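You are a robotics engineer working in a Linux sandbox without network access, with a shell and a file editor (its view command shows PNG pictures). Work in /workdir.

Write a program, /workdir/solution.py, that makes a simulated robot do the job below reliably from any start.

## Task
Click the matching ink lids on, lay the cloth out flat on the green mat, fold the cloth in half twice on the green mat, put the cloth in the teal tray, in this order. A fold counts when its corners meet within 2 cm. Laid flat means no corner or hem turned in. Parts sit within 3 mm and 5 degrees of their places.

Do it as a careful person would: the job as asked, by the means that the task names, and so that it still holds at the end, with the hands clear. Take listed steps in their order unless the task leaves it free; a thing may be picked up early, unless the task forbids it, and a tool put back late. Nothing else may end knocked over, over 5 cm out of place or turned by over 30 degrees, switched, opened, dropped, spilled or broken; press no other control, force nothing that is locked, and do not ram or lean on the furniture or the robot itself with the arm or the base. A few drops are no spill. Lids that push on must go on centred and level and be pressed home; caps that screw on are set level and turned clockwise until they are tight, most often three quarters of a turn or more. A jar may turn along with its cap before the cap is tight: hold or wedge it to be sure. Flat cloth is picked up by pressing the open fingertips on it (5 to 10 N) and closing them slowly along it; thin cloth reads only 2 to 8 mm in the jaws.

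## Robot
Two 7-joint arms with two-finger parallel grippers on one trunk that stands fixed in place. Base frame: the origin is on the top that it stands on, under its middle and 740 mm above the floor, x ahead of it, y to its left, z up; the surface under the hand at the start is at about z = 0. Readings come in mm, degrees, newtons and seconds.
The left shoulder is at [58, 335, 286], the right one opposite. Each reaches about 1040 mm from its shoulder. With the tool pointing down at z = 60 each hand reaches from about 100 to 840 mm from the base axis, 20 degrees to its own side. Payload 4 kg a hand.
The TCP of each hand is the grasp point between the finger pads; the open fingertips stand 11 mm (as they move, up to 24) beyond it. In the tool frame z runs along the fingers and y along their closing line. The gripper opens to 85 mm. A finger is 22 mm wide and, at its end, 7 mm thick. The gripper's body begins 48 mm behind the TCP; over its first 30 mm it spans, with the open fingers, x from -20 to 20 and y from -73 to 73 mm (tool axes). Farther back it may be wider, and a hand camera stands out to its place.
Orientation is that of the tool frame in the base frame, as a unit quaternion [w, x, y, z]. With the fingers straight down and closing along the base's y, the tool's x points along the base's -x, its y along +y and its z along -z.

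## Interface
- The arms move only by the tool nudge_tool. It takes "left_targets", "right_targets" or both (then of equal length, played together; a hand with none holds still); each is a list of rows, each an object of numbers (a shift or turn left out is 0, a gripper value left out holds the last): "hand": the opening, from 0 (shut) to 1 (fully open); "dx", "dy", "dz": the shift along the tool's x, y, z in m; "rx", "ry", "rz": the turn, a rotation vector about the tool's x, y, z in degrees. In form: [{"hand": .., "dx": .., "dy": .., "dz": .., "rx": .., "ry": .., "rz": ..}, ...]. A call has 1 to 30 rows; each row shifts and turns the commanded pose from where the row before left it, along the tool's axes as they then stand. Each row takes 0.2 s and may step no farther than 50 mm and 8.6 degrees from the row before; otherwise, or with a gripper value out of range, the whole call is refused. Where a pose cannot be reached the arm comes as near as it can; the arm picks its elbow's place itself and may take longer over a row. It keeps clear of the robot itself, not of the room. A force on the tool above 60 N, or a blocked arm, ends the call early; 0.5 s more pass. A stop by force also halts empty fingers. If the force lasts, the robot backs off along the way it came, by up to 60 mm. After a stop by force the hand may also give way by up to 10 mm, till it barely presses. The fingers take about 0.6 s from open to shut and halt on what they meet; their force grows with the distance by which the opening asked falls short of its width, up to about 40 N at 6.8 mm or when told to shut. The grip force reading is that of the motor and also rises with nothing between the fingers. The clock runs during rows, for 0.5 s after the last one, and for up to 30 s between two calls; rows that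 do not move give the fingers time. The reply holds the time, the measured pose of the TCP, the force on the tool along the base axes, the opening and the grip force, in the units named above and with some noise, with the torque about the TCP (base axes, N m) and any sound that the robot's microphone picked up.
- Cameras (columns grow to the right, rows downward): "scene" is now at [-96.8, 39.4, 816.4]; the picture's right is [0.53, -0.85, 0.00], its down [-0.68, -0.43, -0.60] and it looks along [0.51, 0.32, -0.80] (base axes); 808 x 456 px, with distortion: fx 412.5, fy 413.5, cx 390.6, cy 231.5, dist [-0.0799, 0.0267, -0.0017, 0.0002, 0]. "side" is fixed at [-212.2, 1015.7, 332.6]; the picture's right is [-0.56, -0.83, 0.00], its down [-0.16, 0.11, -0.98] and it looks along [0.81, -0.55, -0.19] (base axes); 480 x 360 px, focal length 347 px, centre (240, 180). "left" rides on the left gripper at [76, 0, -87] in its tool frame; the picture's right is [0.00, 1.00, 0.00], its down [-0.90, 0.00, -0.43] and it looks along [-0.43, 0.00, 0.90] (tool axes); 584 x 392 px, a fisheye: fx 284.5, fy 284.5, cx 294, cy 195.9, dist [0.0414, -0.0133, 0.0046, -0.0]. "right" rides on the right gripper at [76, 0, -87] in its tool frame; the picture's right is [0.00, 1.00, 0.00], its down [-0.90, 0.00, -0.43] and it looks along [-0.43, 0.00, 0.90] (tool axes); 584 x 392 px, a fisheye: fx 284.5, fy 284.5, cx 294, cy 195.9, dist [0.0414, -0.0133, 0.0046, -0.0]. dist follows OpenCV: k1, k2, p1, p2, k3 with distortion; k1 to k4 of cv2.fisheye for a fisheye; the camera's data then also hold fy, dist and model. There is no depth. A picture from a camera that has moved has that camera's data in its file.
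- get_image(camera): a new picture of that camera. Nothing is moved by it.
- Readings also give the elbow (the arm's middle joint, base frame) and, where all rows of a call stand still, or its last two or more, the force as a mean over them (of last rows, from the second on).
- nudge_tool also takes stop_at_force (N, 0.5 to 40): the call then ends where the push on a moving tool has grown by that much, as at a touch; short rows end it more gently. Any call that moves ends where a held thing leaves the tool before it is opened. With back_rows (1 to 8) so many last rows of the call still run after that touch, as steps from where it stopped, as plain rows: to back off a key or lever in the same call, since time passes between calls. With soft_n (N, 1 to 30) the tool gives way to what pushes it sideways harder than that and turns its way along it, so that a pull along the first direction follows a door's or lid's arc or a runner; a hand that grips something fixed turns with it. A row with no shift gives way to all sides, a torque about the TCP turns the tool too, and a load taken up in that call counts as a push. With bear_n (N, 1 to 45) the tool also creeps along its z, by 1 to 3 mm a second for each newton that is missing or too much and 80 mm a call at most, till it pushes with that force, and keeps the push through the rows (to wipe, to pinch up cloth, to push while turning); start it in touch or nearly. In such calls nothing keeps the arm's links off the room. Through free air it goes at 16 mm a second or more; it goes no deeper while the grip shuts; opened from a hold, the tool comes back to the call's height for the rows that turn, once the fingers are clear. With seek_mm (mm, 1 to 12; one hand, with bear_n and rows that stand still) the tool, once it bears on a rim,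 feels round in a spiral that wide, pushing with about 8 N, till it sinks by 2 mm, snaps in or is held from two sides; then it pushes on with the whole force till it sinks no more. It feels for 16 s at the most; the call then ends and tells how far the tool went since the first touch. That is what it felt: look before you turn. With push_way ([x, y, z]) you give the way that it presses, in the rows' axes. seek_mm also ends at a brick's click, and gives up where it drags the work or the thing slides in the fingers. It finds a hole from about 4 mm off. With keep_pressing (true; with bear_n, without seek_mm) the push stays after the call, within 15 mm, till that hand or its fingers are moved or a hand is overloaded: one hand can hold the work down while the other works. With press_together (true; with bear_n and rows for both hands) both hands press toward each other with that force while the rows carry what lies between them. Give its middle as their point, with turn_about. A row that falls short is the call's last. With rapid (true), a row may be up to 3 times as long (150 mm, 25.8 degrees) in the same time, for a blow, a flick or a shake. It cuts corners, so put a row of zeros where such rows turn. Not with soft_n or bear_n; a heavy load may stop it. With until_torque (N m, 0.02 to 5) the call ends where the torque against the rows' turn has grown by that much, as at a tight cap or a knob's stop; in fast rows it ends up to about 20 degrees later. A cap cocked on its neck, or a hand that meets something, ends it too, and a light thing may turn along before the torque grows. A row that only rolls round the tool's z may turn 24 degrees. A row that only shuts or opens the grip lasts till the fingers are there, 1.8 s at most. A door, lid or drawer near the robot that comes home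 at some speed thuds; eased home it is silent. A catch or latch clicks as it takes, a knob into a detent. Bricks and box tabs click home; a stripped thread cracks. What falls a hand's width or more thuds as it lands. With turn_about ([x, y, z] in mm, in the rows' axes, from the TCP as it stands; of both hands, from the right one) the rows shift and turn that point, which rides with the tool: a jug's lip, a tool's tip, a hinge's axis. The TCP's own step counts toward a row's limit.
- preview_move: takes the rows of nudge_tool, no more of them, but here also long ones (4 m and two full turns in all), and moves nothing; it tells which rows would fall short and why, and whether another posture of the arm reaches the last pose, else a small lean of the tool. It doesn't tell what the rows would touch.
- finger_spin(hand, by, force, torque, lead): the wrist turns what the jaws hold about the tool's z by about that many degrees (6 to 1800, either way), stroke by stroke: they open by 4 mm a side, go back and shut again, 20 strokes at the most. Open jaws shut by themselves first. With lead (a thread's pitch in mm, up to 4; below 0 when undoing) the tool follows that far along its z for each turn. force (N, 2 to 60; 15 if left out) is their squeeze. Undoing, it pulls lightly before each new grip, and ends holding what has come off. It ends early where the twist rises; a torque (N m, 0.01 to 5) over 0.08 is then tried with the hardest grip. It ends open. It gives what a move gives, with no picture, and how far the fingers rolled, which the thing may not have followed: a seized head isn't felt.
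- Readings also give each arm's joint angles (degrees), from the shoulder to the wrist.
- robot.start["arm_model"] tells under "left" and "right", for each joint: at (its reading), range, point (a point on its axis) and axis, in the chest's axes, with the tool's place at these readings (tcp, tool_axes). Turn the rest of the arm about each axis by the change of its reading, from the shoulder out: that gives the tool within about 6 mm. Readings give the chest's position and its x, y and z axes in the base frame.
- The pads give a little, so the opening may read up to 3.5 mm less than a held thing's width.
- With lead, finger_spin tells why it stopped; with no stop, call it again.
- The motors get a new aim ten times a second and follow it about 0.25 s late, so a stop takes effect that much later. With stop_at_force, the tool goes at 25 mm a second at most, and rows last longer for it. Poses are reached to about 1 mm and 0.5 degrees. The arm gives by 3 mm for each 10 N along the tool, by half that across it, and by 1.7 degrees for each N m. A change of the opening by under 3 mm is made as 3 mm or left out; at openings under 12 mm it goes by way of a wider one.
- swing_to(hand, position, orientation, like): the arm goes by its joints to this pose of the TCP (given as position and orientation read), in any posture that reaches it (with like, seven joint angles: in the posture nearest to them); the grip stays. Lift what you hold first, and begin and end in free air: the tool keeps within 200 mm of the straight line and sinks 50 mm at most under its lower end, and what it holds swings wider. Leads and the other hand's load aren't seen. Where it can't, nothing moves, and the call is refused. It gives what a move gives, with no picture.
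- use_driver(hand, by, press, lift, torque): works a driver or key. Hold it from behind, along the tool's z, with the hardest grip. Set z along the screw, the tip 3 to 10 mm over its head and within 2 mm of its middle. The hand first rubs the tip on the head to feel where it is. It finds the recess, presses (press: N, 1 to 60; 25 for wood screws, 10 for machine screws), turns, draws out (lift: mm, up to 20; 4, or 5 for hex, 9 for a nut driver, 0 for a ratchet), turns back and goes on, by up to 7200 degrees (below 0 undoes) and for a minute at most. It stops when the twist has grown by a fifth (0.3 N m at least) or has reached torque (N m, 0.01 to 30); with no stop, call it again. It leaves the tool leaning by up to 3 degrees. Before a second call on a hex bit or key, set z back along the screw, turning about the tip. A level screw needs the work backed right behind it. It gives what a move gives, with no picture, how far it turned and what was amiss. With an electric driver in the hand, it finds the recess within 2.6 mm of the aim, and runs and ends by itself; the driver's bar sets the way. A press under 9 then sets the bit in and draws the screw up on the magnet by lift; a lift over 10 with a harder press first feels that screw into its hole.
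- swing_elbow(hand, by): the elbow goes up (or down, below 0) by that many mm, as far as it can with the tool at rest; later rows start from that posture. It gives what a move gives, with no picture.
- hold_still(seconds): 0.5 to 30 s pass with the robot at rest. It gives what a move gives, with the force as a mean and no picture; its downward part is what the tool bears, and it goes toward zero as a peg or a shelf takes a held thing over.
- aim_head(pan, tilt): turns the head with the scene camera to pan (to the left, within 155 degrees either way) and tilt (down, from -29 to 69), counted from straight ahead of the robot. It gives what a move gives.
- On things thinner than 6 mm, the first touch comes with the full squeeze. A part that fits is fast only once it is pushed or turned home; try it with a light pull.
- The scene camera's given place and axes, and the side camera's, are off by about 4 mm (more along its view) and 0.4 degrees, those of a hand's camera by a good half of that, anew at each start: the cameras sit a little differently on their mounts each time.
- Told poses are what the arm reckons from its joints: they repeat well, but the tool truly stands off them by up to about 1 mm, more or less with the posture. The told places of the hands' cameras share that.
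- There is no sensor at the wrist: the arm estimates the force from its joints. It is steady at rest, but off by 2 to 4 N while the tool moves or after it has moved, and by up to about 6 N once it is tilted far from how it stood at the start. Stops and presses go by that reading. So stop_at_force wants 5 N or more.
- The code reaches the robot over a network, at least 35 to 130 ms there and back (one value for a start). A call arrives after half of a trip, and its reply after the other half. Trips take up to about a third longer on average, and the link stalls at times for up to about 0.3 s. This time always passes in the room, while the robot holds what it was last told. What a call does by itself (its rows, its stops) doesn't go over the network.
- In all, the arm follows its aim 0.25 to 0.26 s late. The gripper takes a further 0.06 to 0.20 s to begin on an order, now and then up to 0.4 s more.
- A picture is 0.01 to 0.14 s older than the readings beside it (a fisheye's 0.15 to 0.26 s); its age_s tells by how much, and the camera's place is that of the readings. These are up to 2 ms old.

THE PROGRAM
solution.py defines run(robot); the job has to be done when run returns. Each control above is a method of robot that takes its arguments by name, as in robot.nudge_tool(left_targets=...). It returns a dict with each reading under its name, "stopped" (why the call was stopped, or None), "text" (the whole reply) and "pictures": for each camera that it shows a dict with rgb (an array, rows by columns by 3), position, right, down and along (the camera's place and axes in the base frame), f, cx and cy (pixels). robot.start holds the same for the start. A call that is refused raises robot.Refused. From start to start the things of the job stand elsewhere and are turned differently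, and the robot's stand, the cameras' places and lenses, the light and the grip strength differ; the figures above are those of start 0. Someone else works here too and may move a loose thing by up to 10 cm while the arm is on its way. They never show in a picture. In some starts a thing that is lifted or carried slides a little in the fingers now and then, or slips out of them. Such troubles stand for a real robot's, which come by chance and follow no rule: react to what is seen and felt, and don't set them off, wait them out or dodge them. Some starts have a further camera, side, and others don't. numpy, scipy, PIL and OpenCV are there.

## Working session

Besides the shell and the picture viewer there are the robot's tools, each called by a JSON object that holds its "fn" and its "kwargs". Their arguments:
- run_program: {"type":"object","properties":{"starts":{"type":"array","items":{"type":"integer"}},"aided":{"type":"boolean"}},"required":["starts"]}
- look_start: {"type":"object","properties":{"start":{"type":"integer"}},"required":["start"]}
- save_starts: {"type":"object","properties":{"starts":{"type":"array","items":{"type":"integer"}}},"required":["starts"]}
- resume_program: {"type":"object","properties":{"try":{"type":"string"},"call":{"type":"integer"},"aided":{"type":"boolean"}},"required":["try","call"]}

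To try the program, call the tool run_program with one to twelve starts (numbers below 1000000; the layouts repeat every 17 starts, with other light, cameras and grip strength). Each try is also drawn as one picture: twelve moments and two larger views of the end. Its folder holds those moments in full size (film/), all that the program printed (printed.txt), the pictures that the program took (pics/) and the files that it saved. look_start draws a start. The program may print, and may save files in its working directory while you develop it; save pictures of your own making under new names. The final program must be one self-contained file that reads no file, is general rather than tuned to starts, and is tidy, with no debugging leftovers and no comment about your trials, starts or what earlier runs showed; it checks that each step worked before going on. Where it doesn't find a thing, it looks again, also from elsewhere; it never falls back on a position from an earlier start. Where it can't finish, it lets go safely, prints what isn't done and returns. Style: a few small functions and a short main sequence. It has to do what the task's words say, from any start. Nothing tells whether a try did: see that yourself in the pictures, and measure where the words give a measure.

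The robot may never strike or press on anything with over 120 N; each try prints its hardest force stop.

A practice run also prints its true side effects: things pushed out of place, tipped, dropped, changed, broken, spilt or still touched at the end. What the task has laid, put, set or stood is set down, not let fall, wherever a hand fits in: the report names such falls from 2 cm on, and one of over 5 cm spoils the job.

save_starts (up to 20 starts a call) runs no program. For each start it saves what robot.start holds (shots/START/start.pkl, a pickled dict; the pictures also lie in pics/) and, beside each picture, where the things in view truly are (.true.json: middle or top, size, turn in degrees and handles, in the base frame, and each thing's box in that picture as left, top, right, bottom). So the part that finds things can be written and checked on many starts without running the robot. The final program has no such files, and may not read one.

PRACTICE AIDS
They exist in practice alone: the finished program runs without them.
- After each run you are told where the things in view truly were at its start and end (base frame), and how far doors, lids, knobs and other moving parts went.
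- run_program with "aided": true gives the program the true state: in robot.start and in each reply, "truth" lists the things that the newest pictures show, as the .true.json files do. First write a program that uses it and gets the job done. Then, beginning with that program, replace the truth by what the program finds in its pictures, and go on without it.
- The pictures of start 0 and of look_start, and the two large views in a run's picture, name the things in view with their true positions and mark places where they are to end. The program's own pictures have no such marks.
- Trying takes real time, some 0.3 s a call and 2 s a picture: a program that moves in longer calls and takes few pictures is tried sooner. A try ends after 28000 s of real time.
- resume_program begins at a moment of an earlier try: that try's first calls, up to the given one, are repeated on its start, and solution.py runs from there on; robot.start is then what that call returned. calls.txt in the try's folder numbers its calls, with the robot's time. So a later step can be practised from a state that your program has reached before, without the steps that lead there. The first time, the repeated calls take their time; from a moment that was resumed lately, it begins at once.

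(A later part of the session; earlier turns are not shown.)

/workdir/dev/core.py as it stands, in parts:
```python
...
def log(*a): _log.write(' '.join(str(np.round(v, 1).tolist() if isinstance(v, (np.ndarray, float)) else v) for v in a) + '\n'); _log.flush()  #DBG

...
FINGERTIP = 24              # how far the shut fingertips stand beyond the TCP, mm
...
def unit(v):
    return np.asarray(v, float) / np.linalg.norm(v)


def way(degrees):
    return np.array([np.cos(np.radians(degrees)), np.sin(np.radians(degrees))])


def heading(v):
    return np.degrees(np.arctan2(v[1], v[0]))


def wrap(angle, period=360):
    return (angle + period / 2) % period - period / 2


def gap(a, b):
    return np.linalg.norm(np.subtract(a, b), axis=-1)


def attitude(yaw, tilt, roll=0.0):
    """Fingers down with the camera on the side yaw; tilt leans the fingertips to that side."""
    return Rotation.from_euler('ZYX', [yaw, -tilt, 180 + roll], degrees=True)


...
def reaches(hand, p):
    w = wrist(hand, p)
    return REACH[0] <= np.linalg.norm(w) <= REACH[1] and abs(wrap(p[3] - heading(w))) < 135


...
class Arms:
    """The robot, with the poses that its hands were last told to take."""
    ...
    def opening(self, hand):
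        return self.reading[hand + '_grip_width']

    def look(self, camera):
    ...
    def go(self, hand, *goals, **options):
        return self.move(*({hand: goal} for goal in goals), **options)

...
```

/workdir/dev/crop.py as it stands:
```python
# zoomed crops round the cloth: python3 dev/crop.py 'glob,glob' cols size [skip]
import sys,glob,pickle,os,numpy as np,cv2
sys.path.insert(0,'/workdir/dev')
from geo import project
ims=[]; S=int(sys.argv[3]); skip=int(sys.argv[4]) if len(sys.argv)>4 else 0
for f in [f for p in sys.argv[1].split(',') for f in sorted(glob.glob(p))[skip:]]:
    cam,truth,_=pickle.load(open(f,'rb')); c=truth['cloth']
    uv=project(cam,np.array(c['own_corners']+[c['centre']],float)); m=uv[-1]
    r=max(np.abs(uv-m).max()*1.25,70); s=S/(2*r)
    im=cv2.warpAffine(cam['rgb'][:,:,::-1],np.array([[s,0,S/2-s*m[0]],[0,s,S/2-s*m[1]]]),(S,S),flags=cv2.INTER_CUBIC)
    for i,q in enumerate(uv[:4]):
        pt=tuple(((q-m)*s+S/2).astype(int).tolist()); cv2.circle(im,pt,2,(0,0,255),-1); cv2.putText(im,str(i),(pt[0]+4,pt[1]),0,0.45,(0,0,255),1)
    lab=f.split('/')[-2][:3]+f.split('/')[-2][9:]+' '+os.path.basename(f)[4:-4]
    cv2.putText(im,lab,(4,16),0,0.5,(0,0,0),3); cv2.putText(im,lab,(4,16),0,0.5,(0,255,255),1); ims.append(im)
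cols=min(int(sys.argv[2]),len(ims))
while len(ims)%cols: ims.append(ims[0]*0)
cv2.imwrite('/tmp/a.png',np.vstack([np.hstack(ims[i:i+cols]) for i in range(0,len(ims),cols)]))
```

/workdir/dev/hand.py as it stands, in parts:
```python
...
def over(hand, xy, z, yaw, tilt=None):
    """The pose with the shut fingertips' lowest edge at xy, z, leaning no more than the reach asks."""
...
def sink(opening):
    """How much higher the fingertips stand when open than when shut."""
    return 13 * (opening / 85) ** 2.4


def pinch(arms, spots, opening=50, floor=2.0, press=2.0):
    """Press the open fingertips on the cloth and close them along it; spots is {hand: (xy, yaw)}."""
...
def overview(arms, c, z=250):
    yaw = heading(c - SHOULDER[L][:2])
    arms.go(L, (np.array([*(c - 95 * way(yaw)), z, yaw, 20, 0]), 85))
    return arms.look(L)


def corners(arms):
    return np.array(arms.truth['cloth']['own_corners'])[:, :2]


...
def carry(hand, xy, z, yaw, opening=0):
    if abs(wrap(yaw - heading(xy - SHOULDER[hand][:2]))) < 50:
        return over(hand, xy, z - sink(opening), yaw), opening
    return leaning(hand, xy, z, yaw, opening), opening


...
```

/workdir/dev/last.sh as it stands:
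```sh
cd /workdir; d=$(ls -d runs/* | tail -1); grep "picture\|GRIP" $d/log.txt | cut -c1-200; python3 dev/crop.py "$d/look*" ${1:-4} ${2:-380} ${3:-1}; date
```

View /tmp/a.png

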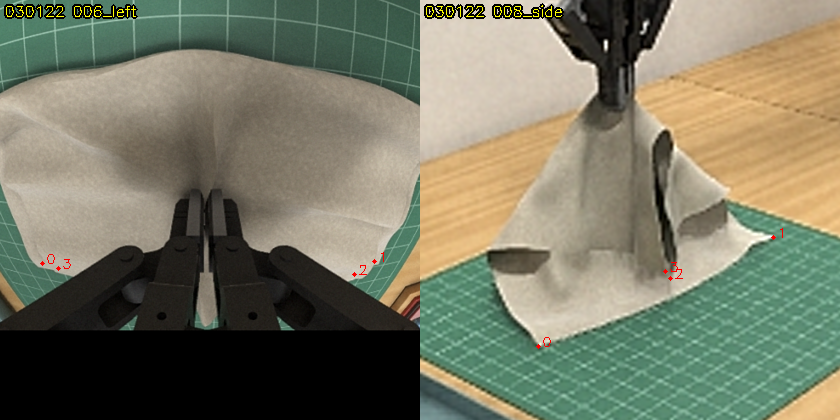

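```bash
cd /workdir; cat >> dev/hand.py <<'E'


def rolled(tip, out, yaw, roll, opening, inner=True):
    """Pose with a fingertip's face (or the middle) at tip; the finger on the side out is lower by the roll."""
    u = np.r_[way(out), 0]
    turn = Rotation.from_rotvec(np.cross([0, 0, 1], u) * roll, degrees=True)
    middle = np.asarray(tip, float) + (turn.apply(u) * opening / 2 if inner else 0)
    r = turn * attitude(yaw, 0)
    y, pitch, rl = r.as_euler('ZYX', degrees=True)
    return np.array([*(middle - r.apply([0, 0, FINGERTIP - sink(opening)])), y, -pitch, wrap(rl - 180)]), opening


def hem_pinch(arms, xy, out, yaw, opening=52, floor=4.0, press=3.0, drop=2.5):
    at = lambda z, w: rolled([*xy, z], out, yaw, min(np.degrees(drop / (w + 7)), 8), w)
    arms.go(L, at(floor + 50, opening))
    arms.go(L, at(floor + 12, opening), at(floor - press, opening), step=25)
    arms.go(L, *(at(floor - press, w) for w in [*np.arange(opening - 5, 13, -5), 0, 0]))
    return arms.opening(L)
E
cat > dev/e9.py <<'E'

M = np.array([641., 535.]); T = np.array([822., 819.])
A = lambda a, bb: M + a * way(45) + bb * way(135)

def run(robot):
    b = Arms(robot)
    b.look(L)
    k = corners(b)
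    hem0, hem1 = (k[1] + k[2]) / 2, (k[0] + k[3]) / 2
    e = unit(hem1 - hem0); n = np.array([-e[1], e[0]])
    mid = (hem0 + hem1) / 2 - Y * n
    half = gap(hem0, hem1) / 2
    yaw = heading(e) - 90
    P = mid - (half - BITE) * e
    b.go(L, over(L, P, 100, yaw))
    log('GRIP', hem_pinch(b, P, heading(-e), yaw, BITE + 12))
    b.look(L)
    r = half - BITE + EXTRA
    at = lambda t, w=0, more=0: rolled([*(mid - (r + more) * np.cos(t) * e), 4 + (r + more) * np.sin(t)], heading(-e), yaw, ROLL * t / last, w, False)
    last = np.pi - np.arcsin(H / r)
    b.go(L, *(at(t) for t in np.linspace(0.25, last, 12)))
    b.look('side')
    b.go(L, at(last, 40))
    b.look('side')
    b.go(L, at(last, 40, 40))
    overview(b, M)
E
(cat dev/core.py dev/hand.py; echo "Y=72; BITE=43; EXTRA=0; H=45; ROLL=0"; cat dev/e9.py) > solution.py
```

```text
(no output)
```

{"fn": "resume_program", "kwargs": {"try": "019_start122", "call": 63, "aided": true}}

```text
start 122: the program ran to its end; ended at 149 s after 13 calls; force stops 0; side effects: none; picture: runs/031_start122/film.png
truly, at the start (base frame, mm): ink pad block middle [356.0, 371.0, 13.0], turned -134.0 degrees; red ink pad lid middle [211.0, 338.0, 8.0], turned -61.0 degrees; green ink pad lid middle [330.0, 474.0, 8.0], turned -105.0 degrees; blue ink pad lid middle [279.0, 420.0, 8.0], turned 149.0 degrees; cloth middle [541.0, 203.0, 19.0], its own corners [[579.0, 148.0, 1.0], [493.0, 109.0, 1.0], [429.0, 236.0, 1.0], [623.0, 327.0, 4.0]], 33% lying open; green mat top [641.0, 535.0, 2.0], turned -135.0 degrees; cloth tray top [822.0, 819.0, 4.0], turned -135.0 degrees
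truly, at the end (base frame, mm): ink pad block middle [356.0, 371.0, 13.0], turned -134.0 degrees; red ink pad lid middle [211.0, 338.0, 8.0], turned -61.0 degrees; green ink pad lid middle [330.0, 474.0, 8.0], turned -105.0 degrees; blue ink pad lid middle [279.0, 420.0, 8.0], turned 149.0 degrees; cloth middle [727.0, 538.0, 9.0], its own corners [[721.0, 631.0, 3.0], [723.0, 625.0, 17.0], [742.0, 649.0, 7.0], [710.0, 625.0, 5.0]], 27% lying open; green mat top [641.0, 535.0, 2.0], turned -135.0 degrees; cloth tray top [822.0, 819.0, 4.0], turned -135.0 degrees
```

```bash
bash /workdir/dev/last.sh 4 420; tail -12 /workdir/runs/031*/log.txt | cut -c1-250
```

```text
[1] picture left [[721.0, 632.0, 3.0], [530.0, 431.0, 4.0], [518.0, 443.0, 3.0], [717.0, 634.0, 3.0]] 0.5 19.0
GRIP 3.0
[6] picture left [[721.0, 631.0, 3.0], [554.0, 424.0, 4.0], [536.0, 425.0, 3.0], [711.0, 627.0, 4.0]] 0.4 31.0
[8] picture side [[721.0, 631.0, 3.0], [685.0, 580.0, 61.0], [689.0, 619.0, 64.0], [710.0, 625.0, 4.0]] 0.2 78.0
[10] picture side [[721.0, 631.0, 3.0], [723.0, 623.0, 22.0], [742.0, 649.0, 7.0], [710.0, 625.0, 5.0]] 0.3 55.0
[13] picture left [[721.0, 631.0, 3.0], [723.0, 625.0, 17.0], [742.0, 649.0, 7.0], [710.0, 625.0, 5.0]] 0.3 46.0
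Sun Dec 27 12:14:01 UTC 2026
[3] t=137.1 l n=2 p=[586.9, 396.6, 72.9, -44.7, 0.2, 2.3] F=[-1.2, 0.1, -0.2] w=55.1 gf=0.1 
[4] t=138.2 l n=3 p=[586.5, 397.3, 22.7, -44.7, 0.3, 2.1] F=[-2.7, 1.9, 7.9] w=55.5 gf=1.1 
[5] t=141.3 l n=10 p=[604.2, 413.6, 27.3, -44.8, 0.3, 7.8] F=[-1.6, -1.0, 6.3] w=3.0 gf=45.0 
GRIP 3.0
[6] picture left [[721.0, 631.0, 3.0], [554.0, 424.0, 4.0], [536.0, 425.0, 3.0], [711.0, 627.0, 4.0]] 0.4 31.0
[7] t=144.6 l n=12 p=[732.6, 544.4, 72.2, -44.7, 0.1, 0.0] F=[1.5, 2.0, -0.3] w=3.0 gf=44.8 
[8] picture side [[721.0, 631.0, 3.0], [685.0, 580.0, 61.0], [689.0, 619.0, 64.0], [710.0, 625.0, 4.0]] 0.2 78.0
[9] t=145.5 l n=1 p=[732.4, 544.3, 70.9, -44.7, 0.1, 0.0] F=[0.9, 1.3, -0.1] w=39.9 gf=0.0 
[10] picture side [[721.0, 631.0, 3.0], [723.0, 623.0, 22.0], [742.0, 649.0, 7.0], [710.0, 625.0, 5.0]] 0.3 55.0
[11] t=146.4 l n=1 p=[739.2, 562.5, 88.9, -44.7, 0.2, -0.2] F=[0.9, 0.3, 0.0] w=39.9 gf=0.1 
[12] t=149.0 l n=9 p=[551.5, 504.4, 249.9, 19.2, 20.0, 0.0] F=[2.1, -0.2, -0.6] w=85.1 gf=0.1 
[13] picture left [[721.0, 631.0, 3.0], [723.0, 625.0, 17.0], [742.0, 649.0, 7.0], [710.0, 625.0, 5.0]] 0.3 46.0
```

View /tmp/a.png

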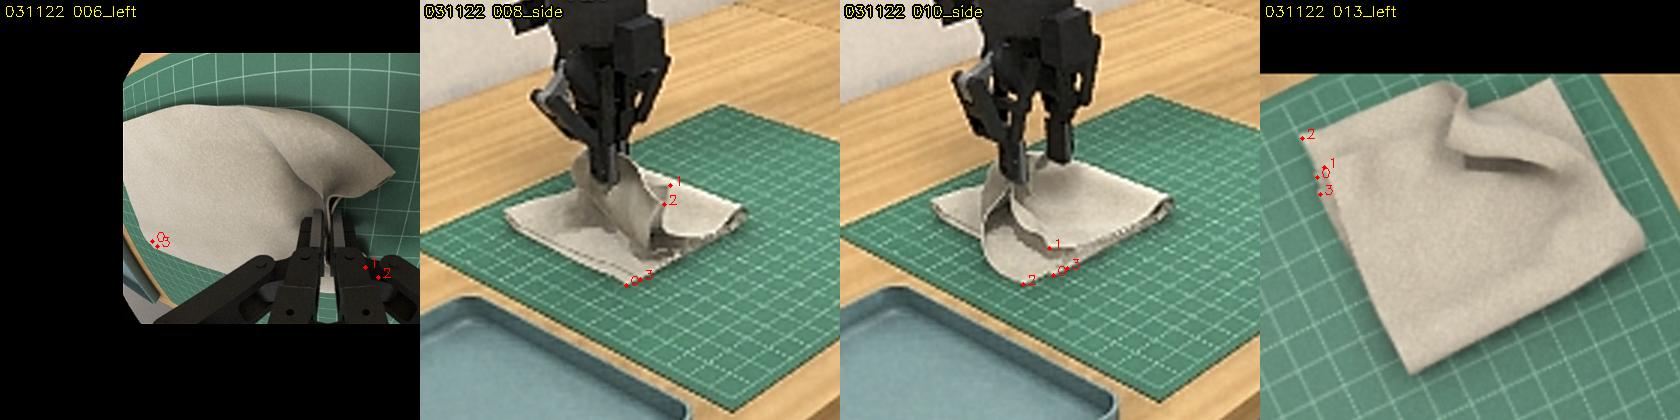

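```bash
cd /workdir; python3 - <<'E'
s=open('dev/hand.py').read()
s=s[:s.index('def rolled(')]
s+='''def rolled(tip, out, yaw, roll, opening, inner=True, tilt=0):
    """Pose with a fingertip's face (or the middle) at tip; the finger on the side out is lower by the roll."""
    u = np.r_[way(out), 0]
    turn = Rotation.from_rotvec(np.cross([0, 0, 1], u) * roll, degrees=True)
    middle = np.asarray(tip, float) + (turn.apply(u) * opening / 2 if inner else 0) + [0, 0, 11 * abs(np.sin(np.radians(tilt)))]
    r = turn * attitude(yaw, tilt)
    y, pitch, rl = r.as_euler('ZYX', degrees=True)
    return np.array([*(middle - r.apply([0, 0, FINGERTIP - sink(opening)])), y, -pitch, wrap(rl - 180)]), opening


def hem_pinch(arms, xy, out, yaw, opening=52, floor=4.0, press=3.0, drop=2.5):
    pose_at = lambda z, w, tilt: rolled([*xy, z], out, yaw, min(np.degrees(drop / (w + 7)), 8), w, tilt=tilt)
    tilt = next(t for t in sorted(range(-60, 60), key=abs) if all(reaches(L, pose_at(0, w, t)[0]) for w in (0, opening)))
    at = lambda z, w: pose_at(z, w, tilt)
    log('tilt', tilt)
    arms.go(L, at(floor + 50, opening))
    arms.go(L, at(floor + 12, opening), at(floor - press, opening), step=25)
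    arms.go(L, *(at(floor - press, w) for w in [*np.arange(opening - 5, 13, -5), 0, 0]))
    log('GRIP', arms.opening(L))
    return tilt
'''
open('dev/hand.py','w').write(s)
E
cat > dev/e9.py <<'E'

M = np.array([641., 535.]); T = np.array([822., 819.])
A = lambda a, bb: M + a * way(45) + bb * way(135)

def run(robot):
    b = Arms(robot)
    b.look(L)
    k = corners(b)
    hem1, hem0 = (k[1] + k[2]) / 2, (k[0] + k[3]) / 2
    e = unit(hem1 - hem0); n = -np.array([-e[1], e[0]])
    mid = (hem0 + hem1) / 2 - Y * n
    half = gap(hem0, hem1) / 2
    yaw = heading(-n)
    P = mid - (half - BITE) * e
    b.go(L, over(L, P, 100, yaw))
    tilt = hem_pinch(b, P, heading(-e), yaw, BITE + 12)
    b.look(L)
    r = half - BITE + EXTRA
    at = lambda t, w=0, more=0: rolled([*(mid - (r + more) * np.cos(t) * e), 4 + (r + more) * np.sin(t)], heading(-e), yaw, ROLL * t / last, w, False, tilt * max(0, 1 - t / 1.5))
    last = np.pi - np.arcsin(H / r)
    b.go(L, *(at(t) for t in np.linspace(0.25, last, 12)))
    b.look('side')
    b.go(L, at(last, OPEN))
    b.look('side')
    b.go(L, at(last, OPEN, 70))
    overview(b, M)
E
(cat dev/core.py dev/hand.py; echo "Y=72; BITE=43; EXTRA=-8; H=55; ROLL=-55; OPEN=25"; cat dev/e9.py) > solution.py
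```

```text
(no output)
```

{"fn": "resume_program", "kwargs": {"try": "019_start122", "call": 63, "aided": true}}

```text
start 122: the program ran to its end; ended at 154 s after 13 calls; force stops 0; side effects: none; picture: runs/032_start122/film.png
truly, at the start (base frame, mm): ink pad block middle [356.0, 371.0, 13.0], turned -134.0 degrees; red ink pad lid middle [211.0, 338.0, 8.0], turned -61.0 degrees; green ink pad lid middle [330.0, 474.0, 8.0], turned -105.0 degrees; blue ink pad lid middle [279.0, 420.0, 8.0], turned 149.0 degrees; cloth middle [541.0, 203.0, 19.0], its own corners [[579.0, 148.0, 1.0], [493.0, 109.0, 1.0], [429.0, 236.0, 1.0], [623.0, 327.0, 4.0]], 33% lying open; green mat top [641.0, 535.0, 2.0], turned -135.0 degrees; cloth tray top [822.0, 819.0, 4.0], turned -135.0 degrees
truly, at the end (base frame, mm): ink pad block middle [356.0, 371.0, 13.0], turned -134.0 degrees; red ink pad lid middle [211.0, 338.0, 8.0], turned -61.0 degrees; green ink pad lid middle [330.0, 474.0, 8.0], turned -105.0 degrees; blue ink pad lid middle [279.0, 420.0, 8.0], turned 149.0 degrees; cloth middle [643.0, 461.0, 10.0], its own corners [[653.0, 605.0, 8.0], [530.0, 433.0, 4.0], [520.0, 451.0, 3.0], [596.0, 394.0, 17.0]], 36% lying open; green mat top [641.0, 535.0, 2.0], turned -135.0 degrees; cloth tray top [822.0, 819.0, 4.0], turned -135.0 degrees
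```

```bash
bash /workdir/dev/last.sh 4 420; tail -12 /workdir/runs/032*/log.txt | cut -c1-250
```

```text
[1] picture left [[721.0, 632.0, 3.0], [530.0, 431.0, 4.0], [518.0, 443.0, 3.0], [717.0, 634.0, 3.0]] 0.5 19.0
GRIP 2.3
[6] picture left [[739.0, 601.0, 10.0], [530.0, 433.0, 4.0], [520.0, 450.0, 3.0], [737.0, 608.0, 11.0]] 0.4 30.0
[8] picture side [[652.0, 604.0, 8.0], [530.0, 433.0, 4.0], [520.0, 451.0, 3.0], [572.0, 459.0, 47.0]] 0.4 77.0
[10] picture side [[653.0, 605.0, 8.0], [530.0, 433.0, 4.0], [520.0, 451.0, 3.0], [575.0, 438.0, 16.0]] 0.4 67.0
[13] picture left [[653.0, 605.0, 8.0], [530.0, 433.0, 4.0], [520.0, 451.0, 3.0], [596.0, 394.0, 17.0]] 0.4 52.0
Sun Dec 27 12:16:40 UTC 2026
[3] t=138.0 l n=2 p=[756.3, 574.9, 73.9, -44.0, 17.2, -2.3] F=[0.8, 1.4, -0.3] w=55.1 gf=0.0 
[4] t=139.2 l n=3 p=[757.3, 576.2, 24.9, -43.9, 17.2, -2.0] F=[0.8, 1.6, 6.0] w=55.5 gf=0.8 
[5] t=141.8 l n=10 p=[739.2, 558.4, 29.5, -42.4, 17.0, -8.1] F=[3.1, 1.8, 2.2] w=2.3 gf=44.6 
GRIP 2.3
[6] picture left [[739.0, 601.0, 10.0], [530.0, 433.0, 4.0], [520.0, 450.0, 3.0], [737.0, 608.0, 11.0]] 0.4 30.0
[7] t=146.9 l n=13 p=[611.7, 422.4, 72.5, -44.5, 0.2, 54.9] F=[1.1, 0.2, -0.3] w=2.3 gf=44.5 
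[8] picture side [[652.0, 604.0, 8.0], [530.0, 433.0, 4.0], [520.0, 451.0, 3.0], [572.0, 459.0, 47.0]] 0.4 77.0
[9] t=148.0 l n=1 p=[612.4, 422.5, 72.4, -44.5, 0.2, 54.9] F=[0.6, 0.1, -1.5] w=25.1 gf=0.0 
[10] picture side [[653.0, 605.0, 8.0], [530.0, 433.0, 4.0], [520.0, 451.0, 3.0], [575.0, 438.0, 16.0]] 0.4 67.0
[11] t=149.8 l n=2 p=[573.8, 384.2, 116.5, -44.6, 0.2, 54.9] F=[1.5, 0.4, -1.3] w=25.1 gf=0.1 
[12] t=153.3 l n=11 p=[551.8, 503.6, 249.2, 19.3, 19.8, -0.1] F=[0.2, 0.5, 0.6] w=85.1 gf=0.0 
[13] picture left [[653.0, 605.0, 8.0], [530.0, 433.0, 4.0], [520.0, 451.0, 3.0], [596.0, 394.0, 17.0]] 0.4 52.0
```

View /tmp/a.png

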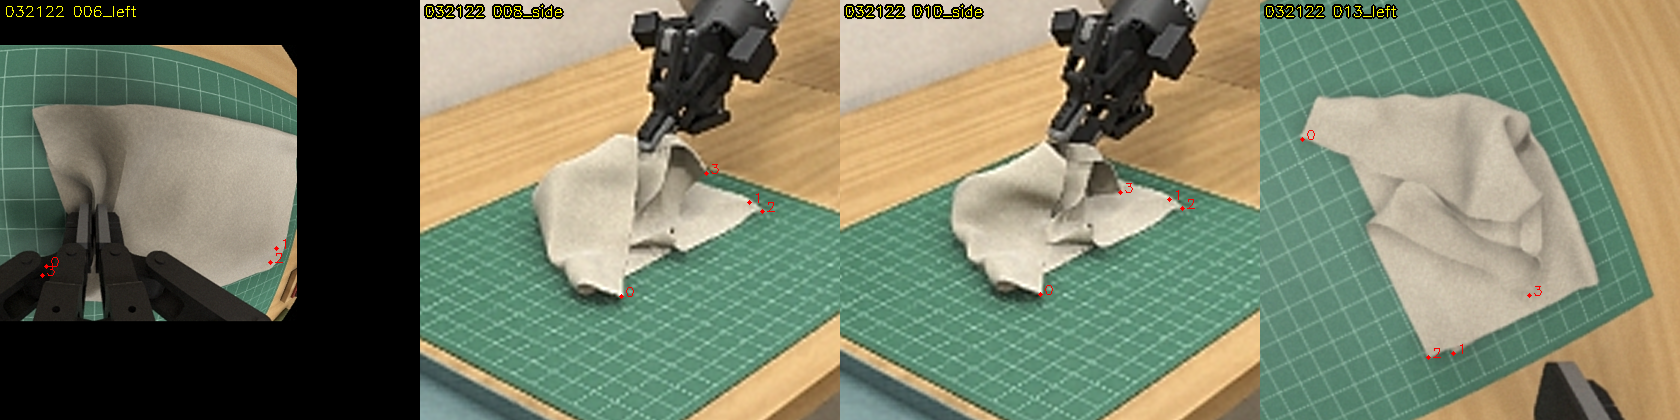

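```bash
cd /workdir; cat > dev/e8.py <<'E'

M = np.array([641., 535.]); T = np.array([822., 819.])

def run(robot):
    b = Arms(robot)
    b.look(L)
    k = corners(b)
    hem0, hem1 = (k[1] + k[2]) / 2, (k[0] + k[3]) / 2
    e = unit(hem1 - hem0); n = np.array([-e[1], e[0]])
    mid = (hem0 + hem1) / 2
    yaw = heading(e) - 90
    C = mid - CREASE * n
    b.go(L, over(L, C, 100, yaw))
    log('GRIP', pinch(b, {L: (C, yaw)}, W1, floor=3))
    at = lambda d, s, z, w=0: carry(L, C + d * e + s * n, z, yaw, w)
    s = 0
    for lift, pull, down, w, shift in WALK:
        s += pull
        b.go(L, at(0, s, lift), step=15)
        b.look('side')
        b.go(L, at(0, s, lift, w))
        s += shift
        b.go(L, at(0, s, down, w), step=10)
        b.go(L, at(0, s, down, 0), at(0, s, down, 0))
        log('GRIP', b.opening(L))
        b.look('side')
    b.go(L, at(0, s, 80), at(-110, s, 150), step=30)
    b.look('side')
    b.go(L, at(-120, s, 125), at(-50, s, 100), at(40, s, 50), at(110, s, 12), step=20)
    b.go(L, at(110, s, 12, 30))
    b.go(L, at(150, s, 14, 30), step=10)
    b.go(L, at(150, s, 70, 30))
    overview(b, M)
E
(cat dev/core.py dev/hand.py; echo "CREASE=151; W1=70; WALK=[(45,12,32,26,30),(65,10,42,26,32)]"; cat dev/e8.py) > solution.py
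```

```text
(no output)
```

{"fn": "resume_program", "kwargs": {"try": "019_start122", "call": 63, "aided": true}}

```text
start 122: the program ran to its end; ended at 173 s after 25 calls; force stops 0; side effects: none; picture: runs/033_start122/film.png
truly, at the start (base frame, mm): ink pad block middle [356.0, 371.0, 13.0], turned -134.0 degrees; red ink pad lid middle [211.0, 338.0, 8.0], turned -61.0 degrees; green ink pad lid middle [330.0, 474.0, 8.0], turned -105.0 degrees; blue ink pad lid middle [279.0, 420.0, 8.0], turned 149.0 degrees; cloth middle [541.0, 203.0, 19.0], its own corners [[579.0, 148.0, 1.0], [493.0, 109.0, 1.0], [429.0, 236.0, 1.0], [623.0, 327.0, 4.0]], 33% lying open; green mat top [641.0, 535.0, 2.0], turned -135.0 degrees; cloth tray top [822.0, 819.0, 4.0], turned -135.0 degrees
truly, at the end (base frame, mm): ink pad block middle [356.0, 371.0, 13.0], turned -134.0 degrees; red ink pad lid middle [211.0, 338.0, 8.0], turned -61.0 degrees; green ink pad lid middle [330.0, 474.0, 8.0], turned -105.0 degrees; blue ink pad lid middle [279.0, 420.0, 8.0], turned 149.0 degrees; cloth middle [714.0, 518.0, 8.0], its own corners [[627.0, 503.0, 3.0], [620.0, 499.0, 15.0], [614.0, 507.0, 19.0], [640.0, 523.0, 15.0]], 26% lying open; green mat top [641.0, 535.0, 2.0], turned -135.0 degrees; cloth tray top [822.0, 819.0, 4.0], turned -135.0 degrees
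```

```bash
bash /workdir/dev/last.sh 6 320
```

```text
[1] picture left [[721.0, 632.0, 3.0], [530.0, 431.0, 4.0], [518.0, 443.0, 3.0], [717.0, 634.0, 3.0]] 0.5 19.0
GRIP [2.7]
[7] picture side [[735.0, 614.0, 3.0], [543.0, 421.0, 3.0], [530.0, 431.0, 3.0], [734.0, 608.0, 5.0]] 0.4 64.0
GRIP 2.7
[11] picture side [[735.0, 614.0, 3.0], [543.0, 421.0, 4.0], [531.0, 431.0, 5.0], [734.0, 608.0, 5.0]] 0.4 45.0
[13] picture side [[736.0, 613.0, 3.0], [551.0, 420.0, 3.0], [538.0, 429.0, 3.0], [734.0, 607.0, 5.0]] 0.4 79.0
GRIP 1.9
[17] picture side [[736.0, 613.0, 3.0], [551.0, 420.0, 3.0], [538.0, 429.0, 3.0], [734.0, 608.0, 5.0]] 0.4 53.0
[19] picture side [[609.0, 471.0, 3.0], [556.0, 427.0, 3.0], [541.0, 415.0, 3.0], [605.0, 469.0, 7.0]] 0.1 158.0
[25] picture left [[627.0, 503.0, 3.0], [620.0, 499.0, 15.0], [614.0, 507.0, 19.0], [640.0, 523.0, 15.0]] 0.3 26.0
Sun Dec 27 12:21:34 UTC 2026
```

View /tmp/a.png

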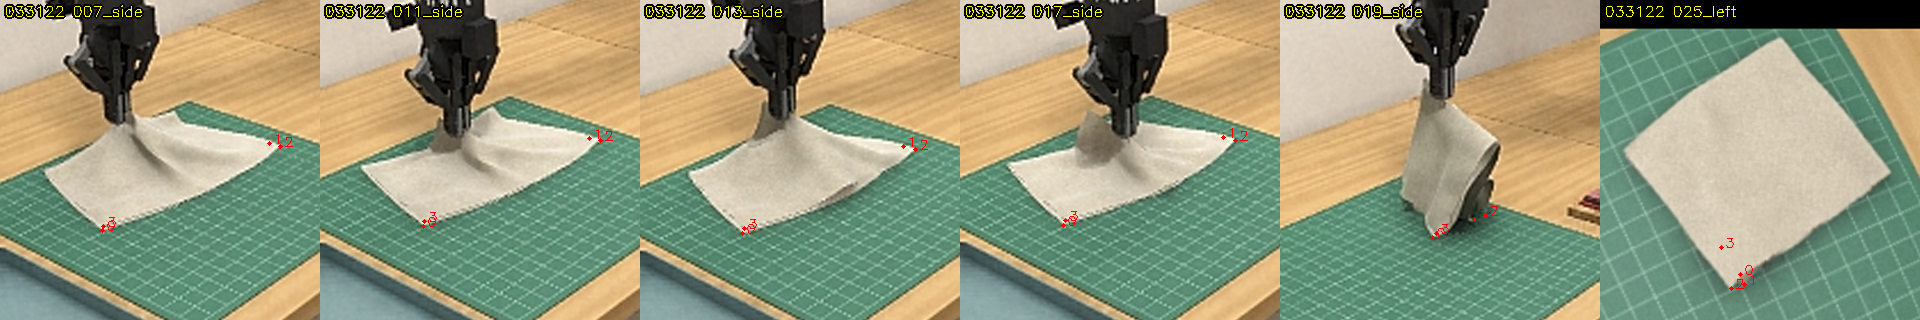

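```bash
cd /workdir; cat > dev/e8.py <<'E'

M = np.array([641., 535.]); T = np.array([822., 819.])
A = lambda a, bb: M + a * way(45) + bb * way(135)

def run(robot):
    b = Arms(robot)
    b.look(L)
    k = corners(b)
    hem0, hem1 = (k[1] + k[2]) / 2, (k[0] + k[3]) / 2
    e = unit(hem1 - hem0); n = np.array([-e[1], e[0]])
    mid = (hem0 + hem1) / 2
    yaw = heading(e) - 90
    C = mid - CREASE * n
    b.go(L, over(L, C, 100, yaw))
    log('GRIP', pinch(b, {L: (C, yaw)}, W1, floor=3))
    at = lambda d, s, z, w=0: carry(L, C + d * e + s * n, z, yaw, w)
    s = 0
    for lift, pull, down, w, shift in WALK:
        s += pull
        b.go(L, at(0, s, lift), step=15)
        b.go(L, at(0, s, lift, w))
        s += shift
        b.go(L, at(0, s, down, w), step=10)
        b.go(L, at(0, s, down, 0), at(0, s, down, 0))
        log('GRIP', b.opening(L))
        b.look('side')
    b.go(L, at(0, s, 80), at(0, s, 185), step=30)
    b.look('side')
    at = lambda bb, z, w=0: carry(L, A(0, bb), z, 45, w)
    b.go(L, at(270, 185), at(270, 95), step=30)
    b.look('side')
    b.go(L, at(180, 90), at(60, 50), at(-50, 12), step=20)
    b.go(L, at(-50, 12, 30))
    b.go(L, at(-90, 14, 30), step=10)
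    b.go(L, at(-90, 70, 30))
    overview(b, M)
E
(cat dev/core.py dev/hand.py; echo "CREASE=151; W1=70; WALK=[(45,12,25,26,30),(65,10,32,30,36)]"; cat dev/e8.py) > solution.py
```

```text
(no output)
```

{"fn": "resume_program", "kwargs": {"try": "019_start122", "call": 63, "aided": true}}

```text
start 122: the program ran to its end; ended at 174 s after 25 calls; force stops 0; side effects: none; picture: runs/034_start122/film.png
truly, at the start (base frame, mm): ink pad block middle [356.0, 371.0, 13.0], turned -134.0 degrees; red ink pad lid middle [211.0, 338.0, 8.0], turned -61.0 degrees; green ink pad lid middle [330.0, 474.0, 8.0], turned -105.0 degrees; blue ink pad lid middle [279.0, 420.0, 8.0], turned 149.0 degrees; cloth middle [541.0, 203.0, 19.0], its own corners [[579.0, 148.0, 1.0], [493.0, 109.0, 1.0], [429.0, 236.0, 1.0], [623.0, 327.0, 4.0]], 33% lying open; green mat top [641.0, 535.0, 2.0], turned -135.0 degrees; cloth tray top [822.0, 819.0, 4.0], turned -135.0 degrees
truly, at the end (base frame, mm): ink pad block middle [356.0, 371.0, 13.0], turned -134.0 degrees; red ink pad lid middle [211.0, 338.0, 8.0], turned -61.0 degrees; green ink pad lid middle [330.0, 474.0, 8.0], turned -105.0 degrees; blue ink pad lid middle [279.0, 420.0, 8.0], turned 149.0 degrees; cloth middle [655.0, 535.0, 9.0], its own corners [[563.0, 569.0, 5.0], [563.0, 566.0, 4.0], [560.0, 539.0, 4.0], [567.0, 551.0, 7.0]], 27% lying open; green mat top [641.0, 535.0, 2.0], turned -135.0 degrees; cloth tray top [822.0, 819.0, 4.0], turned -135.0 degrees
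```

```bash
bash /workdir/dev/last.sh 5 380
```

```text
[1] picture left [[721.0, 632.0, 3.0], [530.0, 431.0, 4.0], [518.0, 443.0, 3.0], [717.0, 634.0, 3.0]] 0.5 19.0
GRIP [2.7]
GRIP 3.0
[10] picture side [[736.0, 608.0, 3.0], [551.0, 417.0, 4.0], [545.0, 425.0, 4.0], [734.0, 606.0, 5.0]] 0.4 48.0
GRIP 3.0
[15] picture side [[733.0, 598.0, 3.0], [560.0, 426.0, 4.0], [555.0, 436.0, 3.0], [731.0, 596.0, 5.0]] 0.4 69.0
[17] picture side [[650.0, 512.0, 39.0], [645.0, 509.0, 40.0], [622.0, 505.0, 52.0], [647.0, 519.0, 53.0]] 0.1 218.0
[19] picture side [[436.0, 708.0, -52.0], [438.0, 702.0, -51.0], [446.0, 680.0, -39.0], [429.0, 702.0, -38.0]] 0.1 122.0
[25] picture left [[563.0, 569.0, 5.0], [563.0, 566.0, 4.0], [560.0, 539.0, 4.0], [567.0, 551.0, 7.0]] 0.3 24.0
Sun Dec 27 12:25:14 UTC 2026
```

View /tmp/a.png

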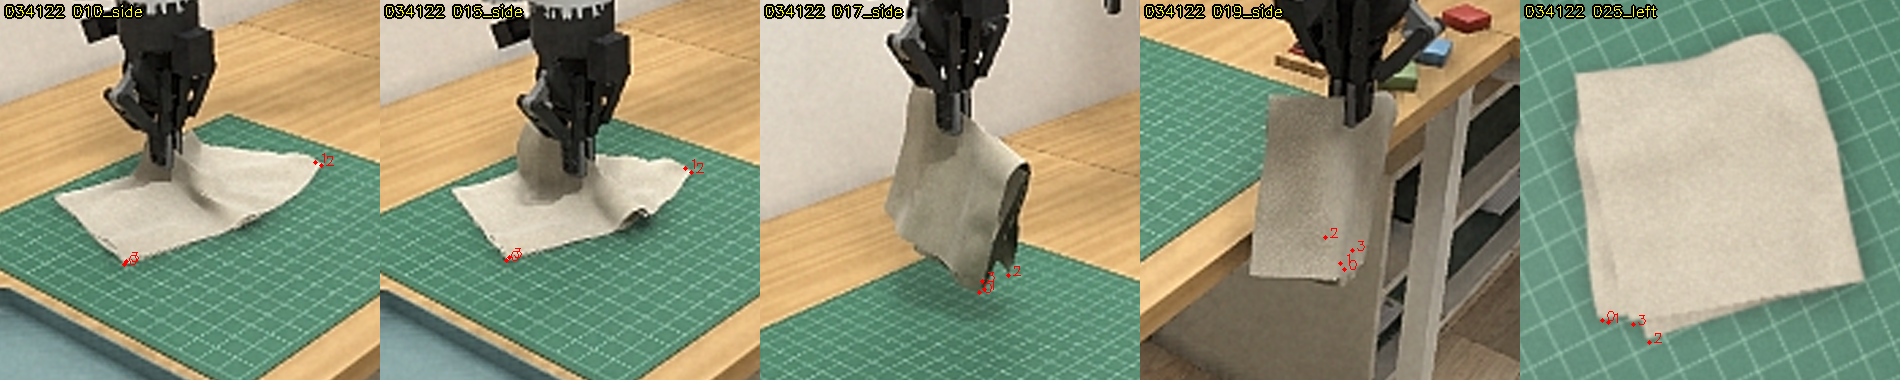

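```bash
cd /workdir; python3 - <<'E'
s=open('dev/e8.py').read()
s=s.replace("b.go(L, at(0, s, 80), at(0, s, 185), step=30)","b.go(L, at(0, s+20, 80), at(0, s+80, TOP), step=30)")
s=s.replace("b.go(L, at(270, 185), at(270, 95), step=30)","b.go(L, at(280, TOP), at(280, 95), step=30)")
s=s.replace("at(-50, 12), step","at(-90, 12), step").replace("at(-50, 12, 30)","at(-90, 12, 30)").replace("at(-90, 14, 30)","at(-120, 14, 30)").replace("at(-90, 70, 30)","at(-120, 70, 30)")
open('dev/e8b.py','w').write(s)
E
(cat dev/core.py dev/hand.py; echo "CREASE=151; W1=70; WALK=[]; TOP=235"; cat dev/e8b.py) > solution.py
```

```text
(no output)
```

{"fn": "resume_program", "kwargs": {"try": "019_start122", "call": 63, "aided": true}}

```text
start 122: the program ran to its end; ended at 165 s after 15 calls; force stops 0; side effects: none; picture: runs/035_start122/film.png
truly, at the start (base frame, mm): ink pad block middle [356.0, 371.0, 13.0], turned -134.0 degrees; red ink pad lid middle [211.0, 338.0, 8.0], turned -61.0 degrees; green ink pad lid middle [330.0, 474.0, 8.0], turned -105.0 degrees; blue ink pad lid middle [279.0, 420.0, 8.0], turned 149.0 degrees; cloth middle [541.0, 203.0, 19.0], its own corners [[579.0, 148.0, 1.0], [493.0, 109.0, 1.0], [429.0, 236.0, 1.0], [623.0, 327.0, 4.0]], 33% lying open; green mat top [641.0, 535.0, 2.0], turned -135.0 degrees; cloth tray top [822.0, 819.0, 4.0], turned -135.0 degrees
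truly, at the end (base frame, mm): ink pad block middle [356.0, 371.0, 13.0], turned -134.0 degrees; red ink pad lid middle [211.0, 338.0, 8.0], turned -61.0 degrees; green ink pad lid middle [330.0, 474.0, 8.0], turned -105.0 degrees; blue ink pad lid middle [279.0, 420.0, 8.0], turned 149.0 degrees; cloth middle [632.0, 498.0, 12.0], its own corners [[566.0, 581.0, 5.0], [566.0, 575.0, 3.0], [544.0, 532.0, 3.0], [553.0, 541.0, 4.0]], 27% lying open; green mat top [641.0, 535.0, 2.0], turned -135.0 degrees; cloth tray top [822.0, 819.0, 4.0], turned -135.0 degrees
```

```bash
bash /workdir/dev/last.sh 5 380
```

```text
[1] picture left [[721.0, 632.0, 3.0], [530.0, 431.0, 4.0], [518.0, 443.0, 3.0], [717.0, 634.0, 3.0]] 0.5 19.0
GRIP [2.7]
[7] picture side [[659.0, 525.0, 57.0], [639.0, 523.0, 61.0], [595.0, 502.0, 81.0], [688.0, 547.0, 77.0]] 0.1 256.0
[9] picture side [[418.0, 725.0, -85.0], [412.0, 705.0, -82.0], [422.0, 657.0, -62.0], [386.0, 754.0, -63.0]] 0.1 116.0
[15] picture left [[566.0, 581.0, 5.0], [566.0, 575.0, 3.0], [544.0, 532.0, 3.0], [553.0, 541.0, 4.0]] 0.3 32.0
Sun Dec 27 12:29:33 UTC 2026
```

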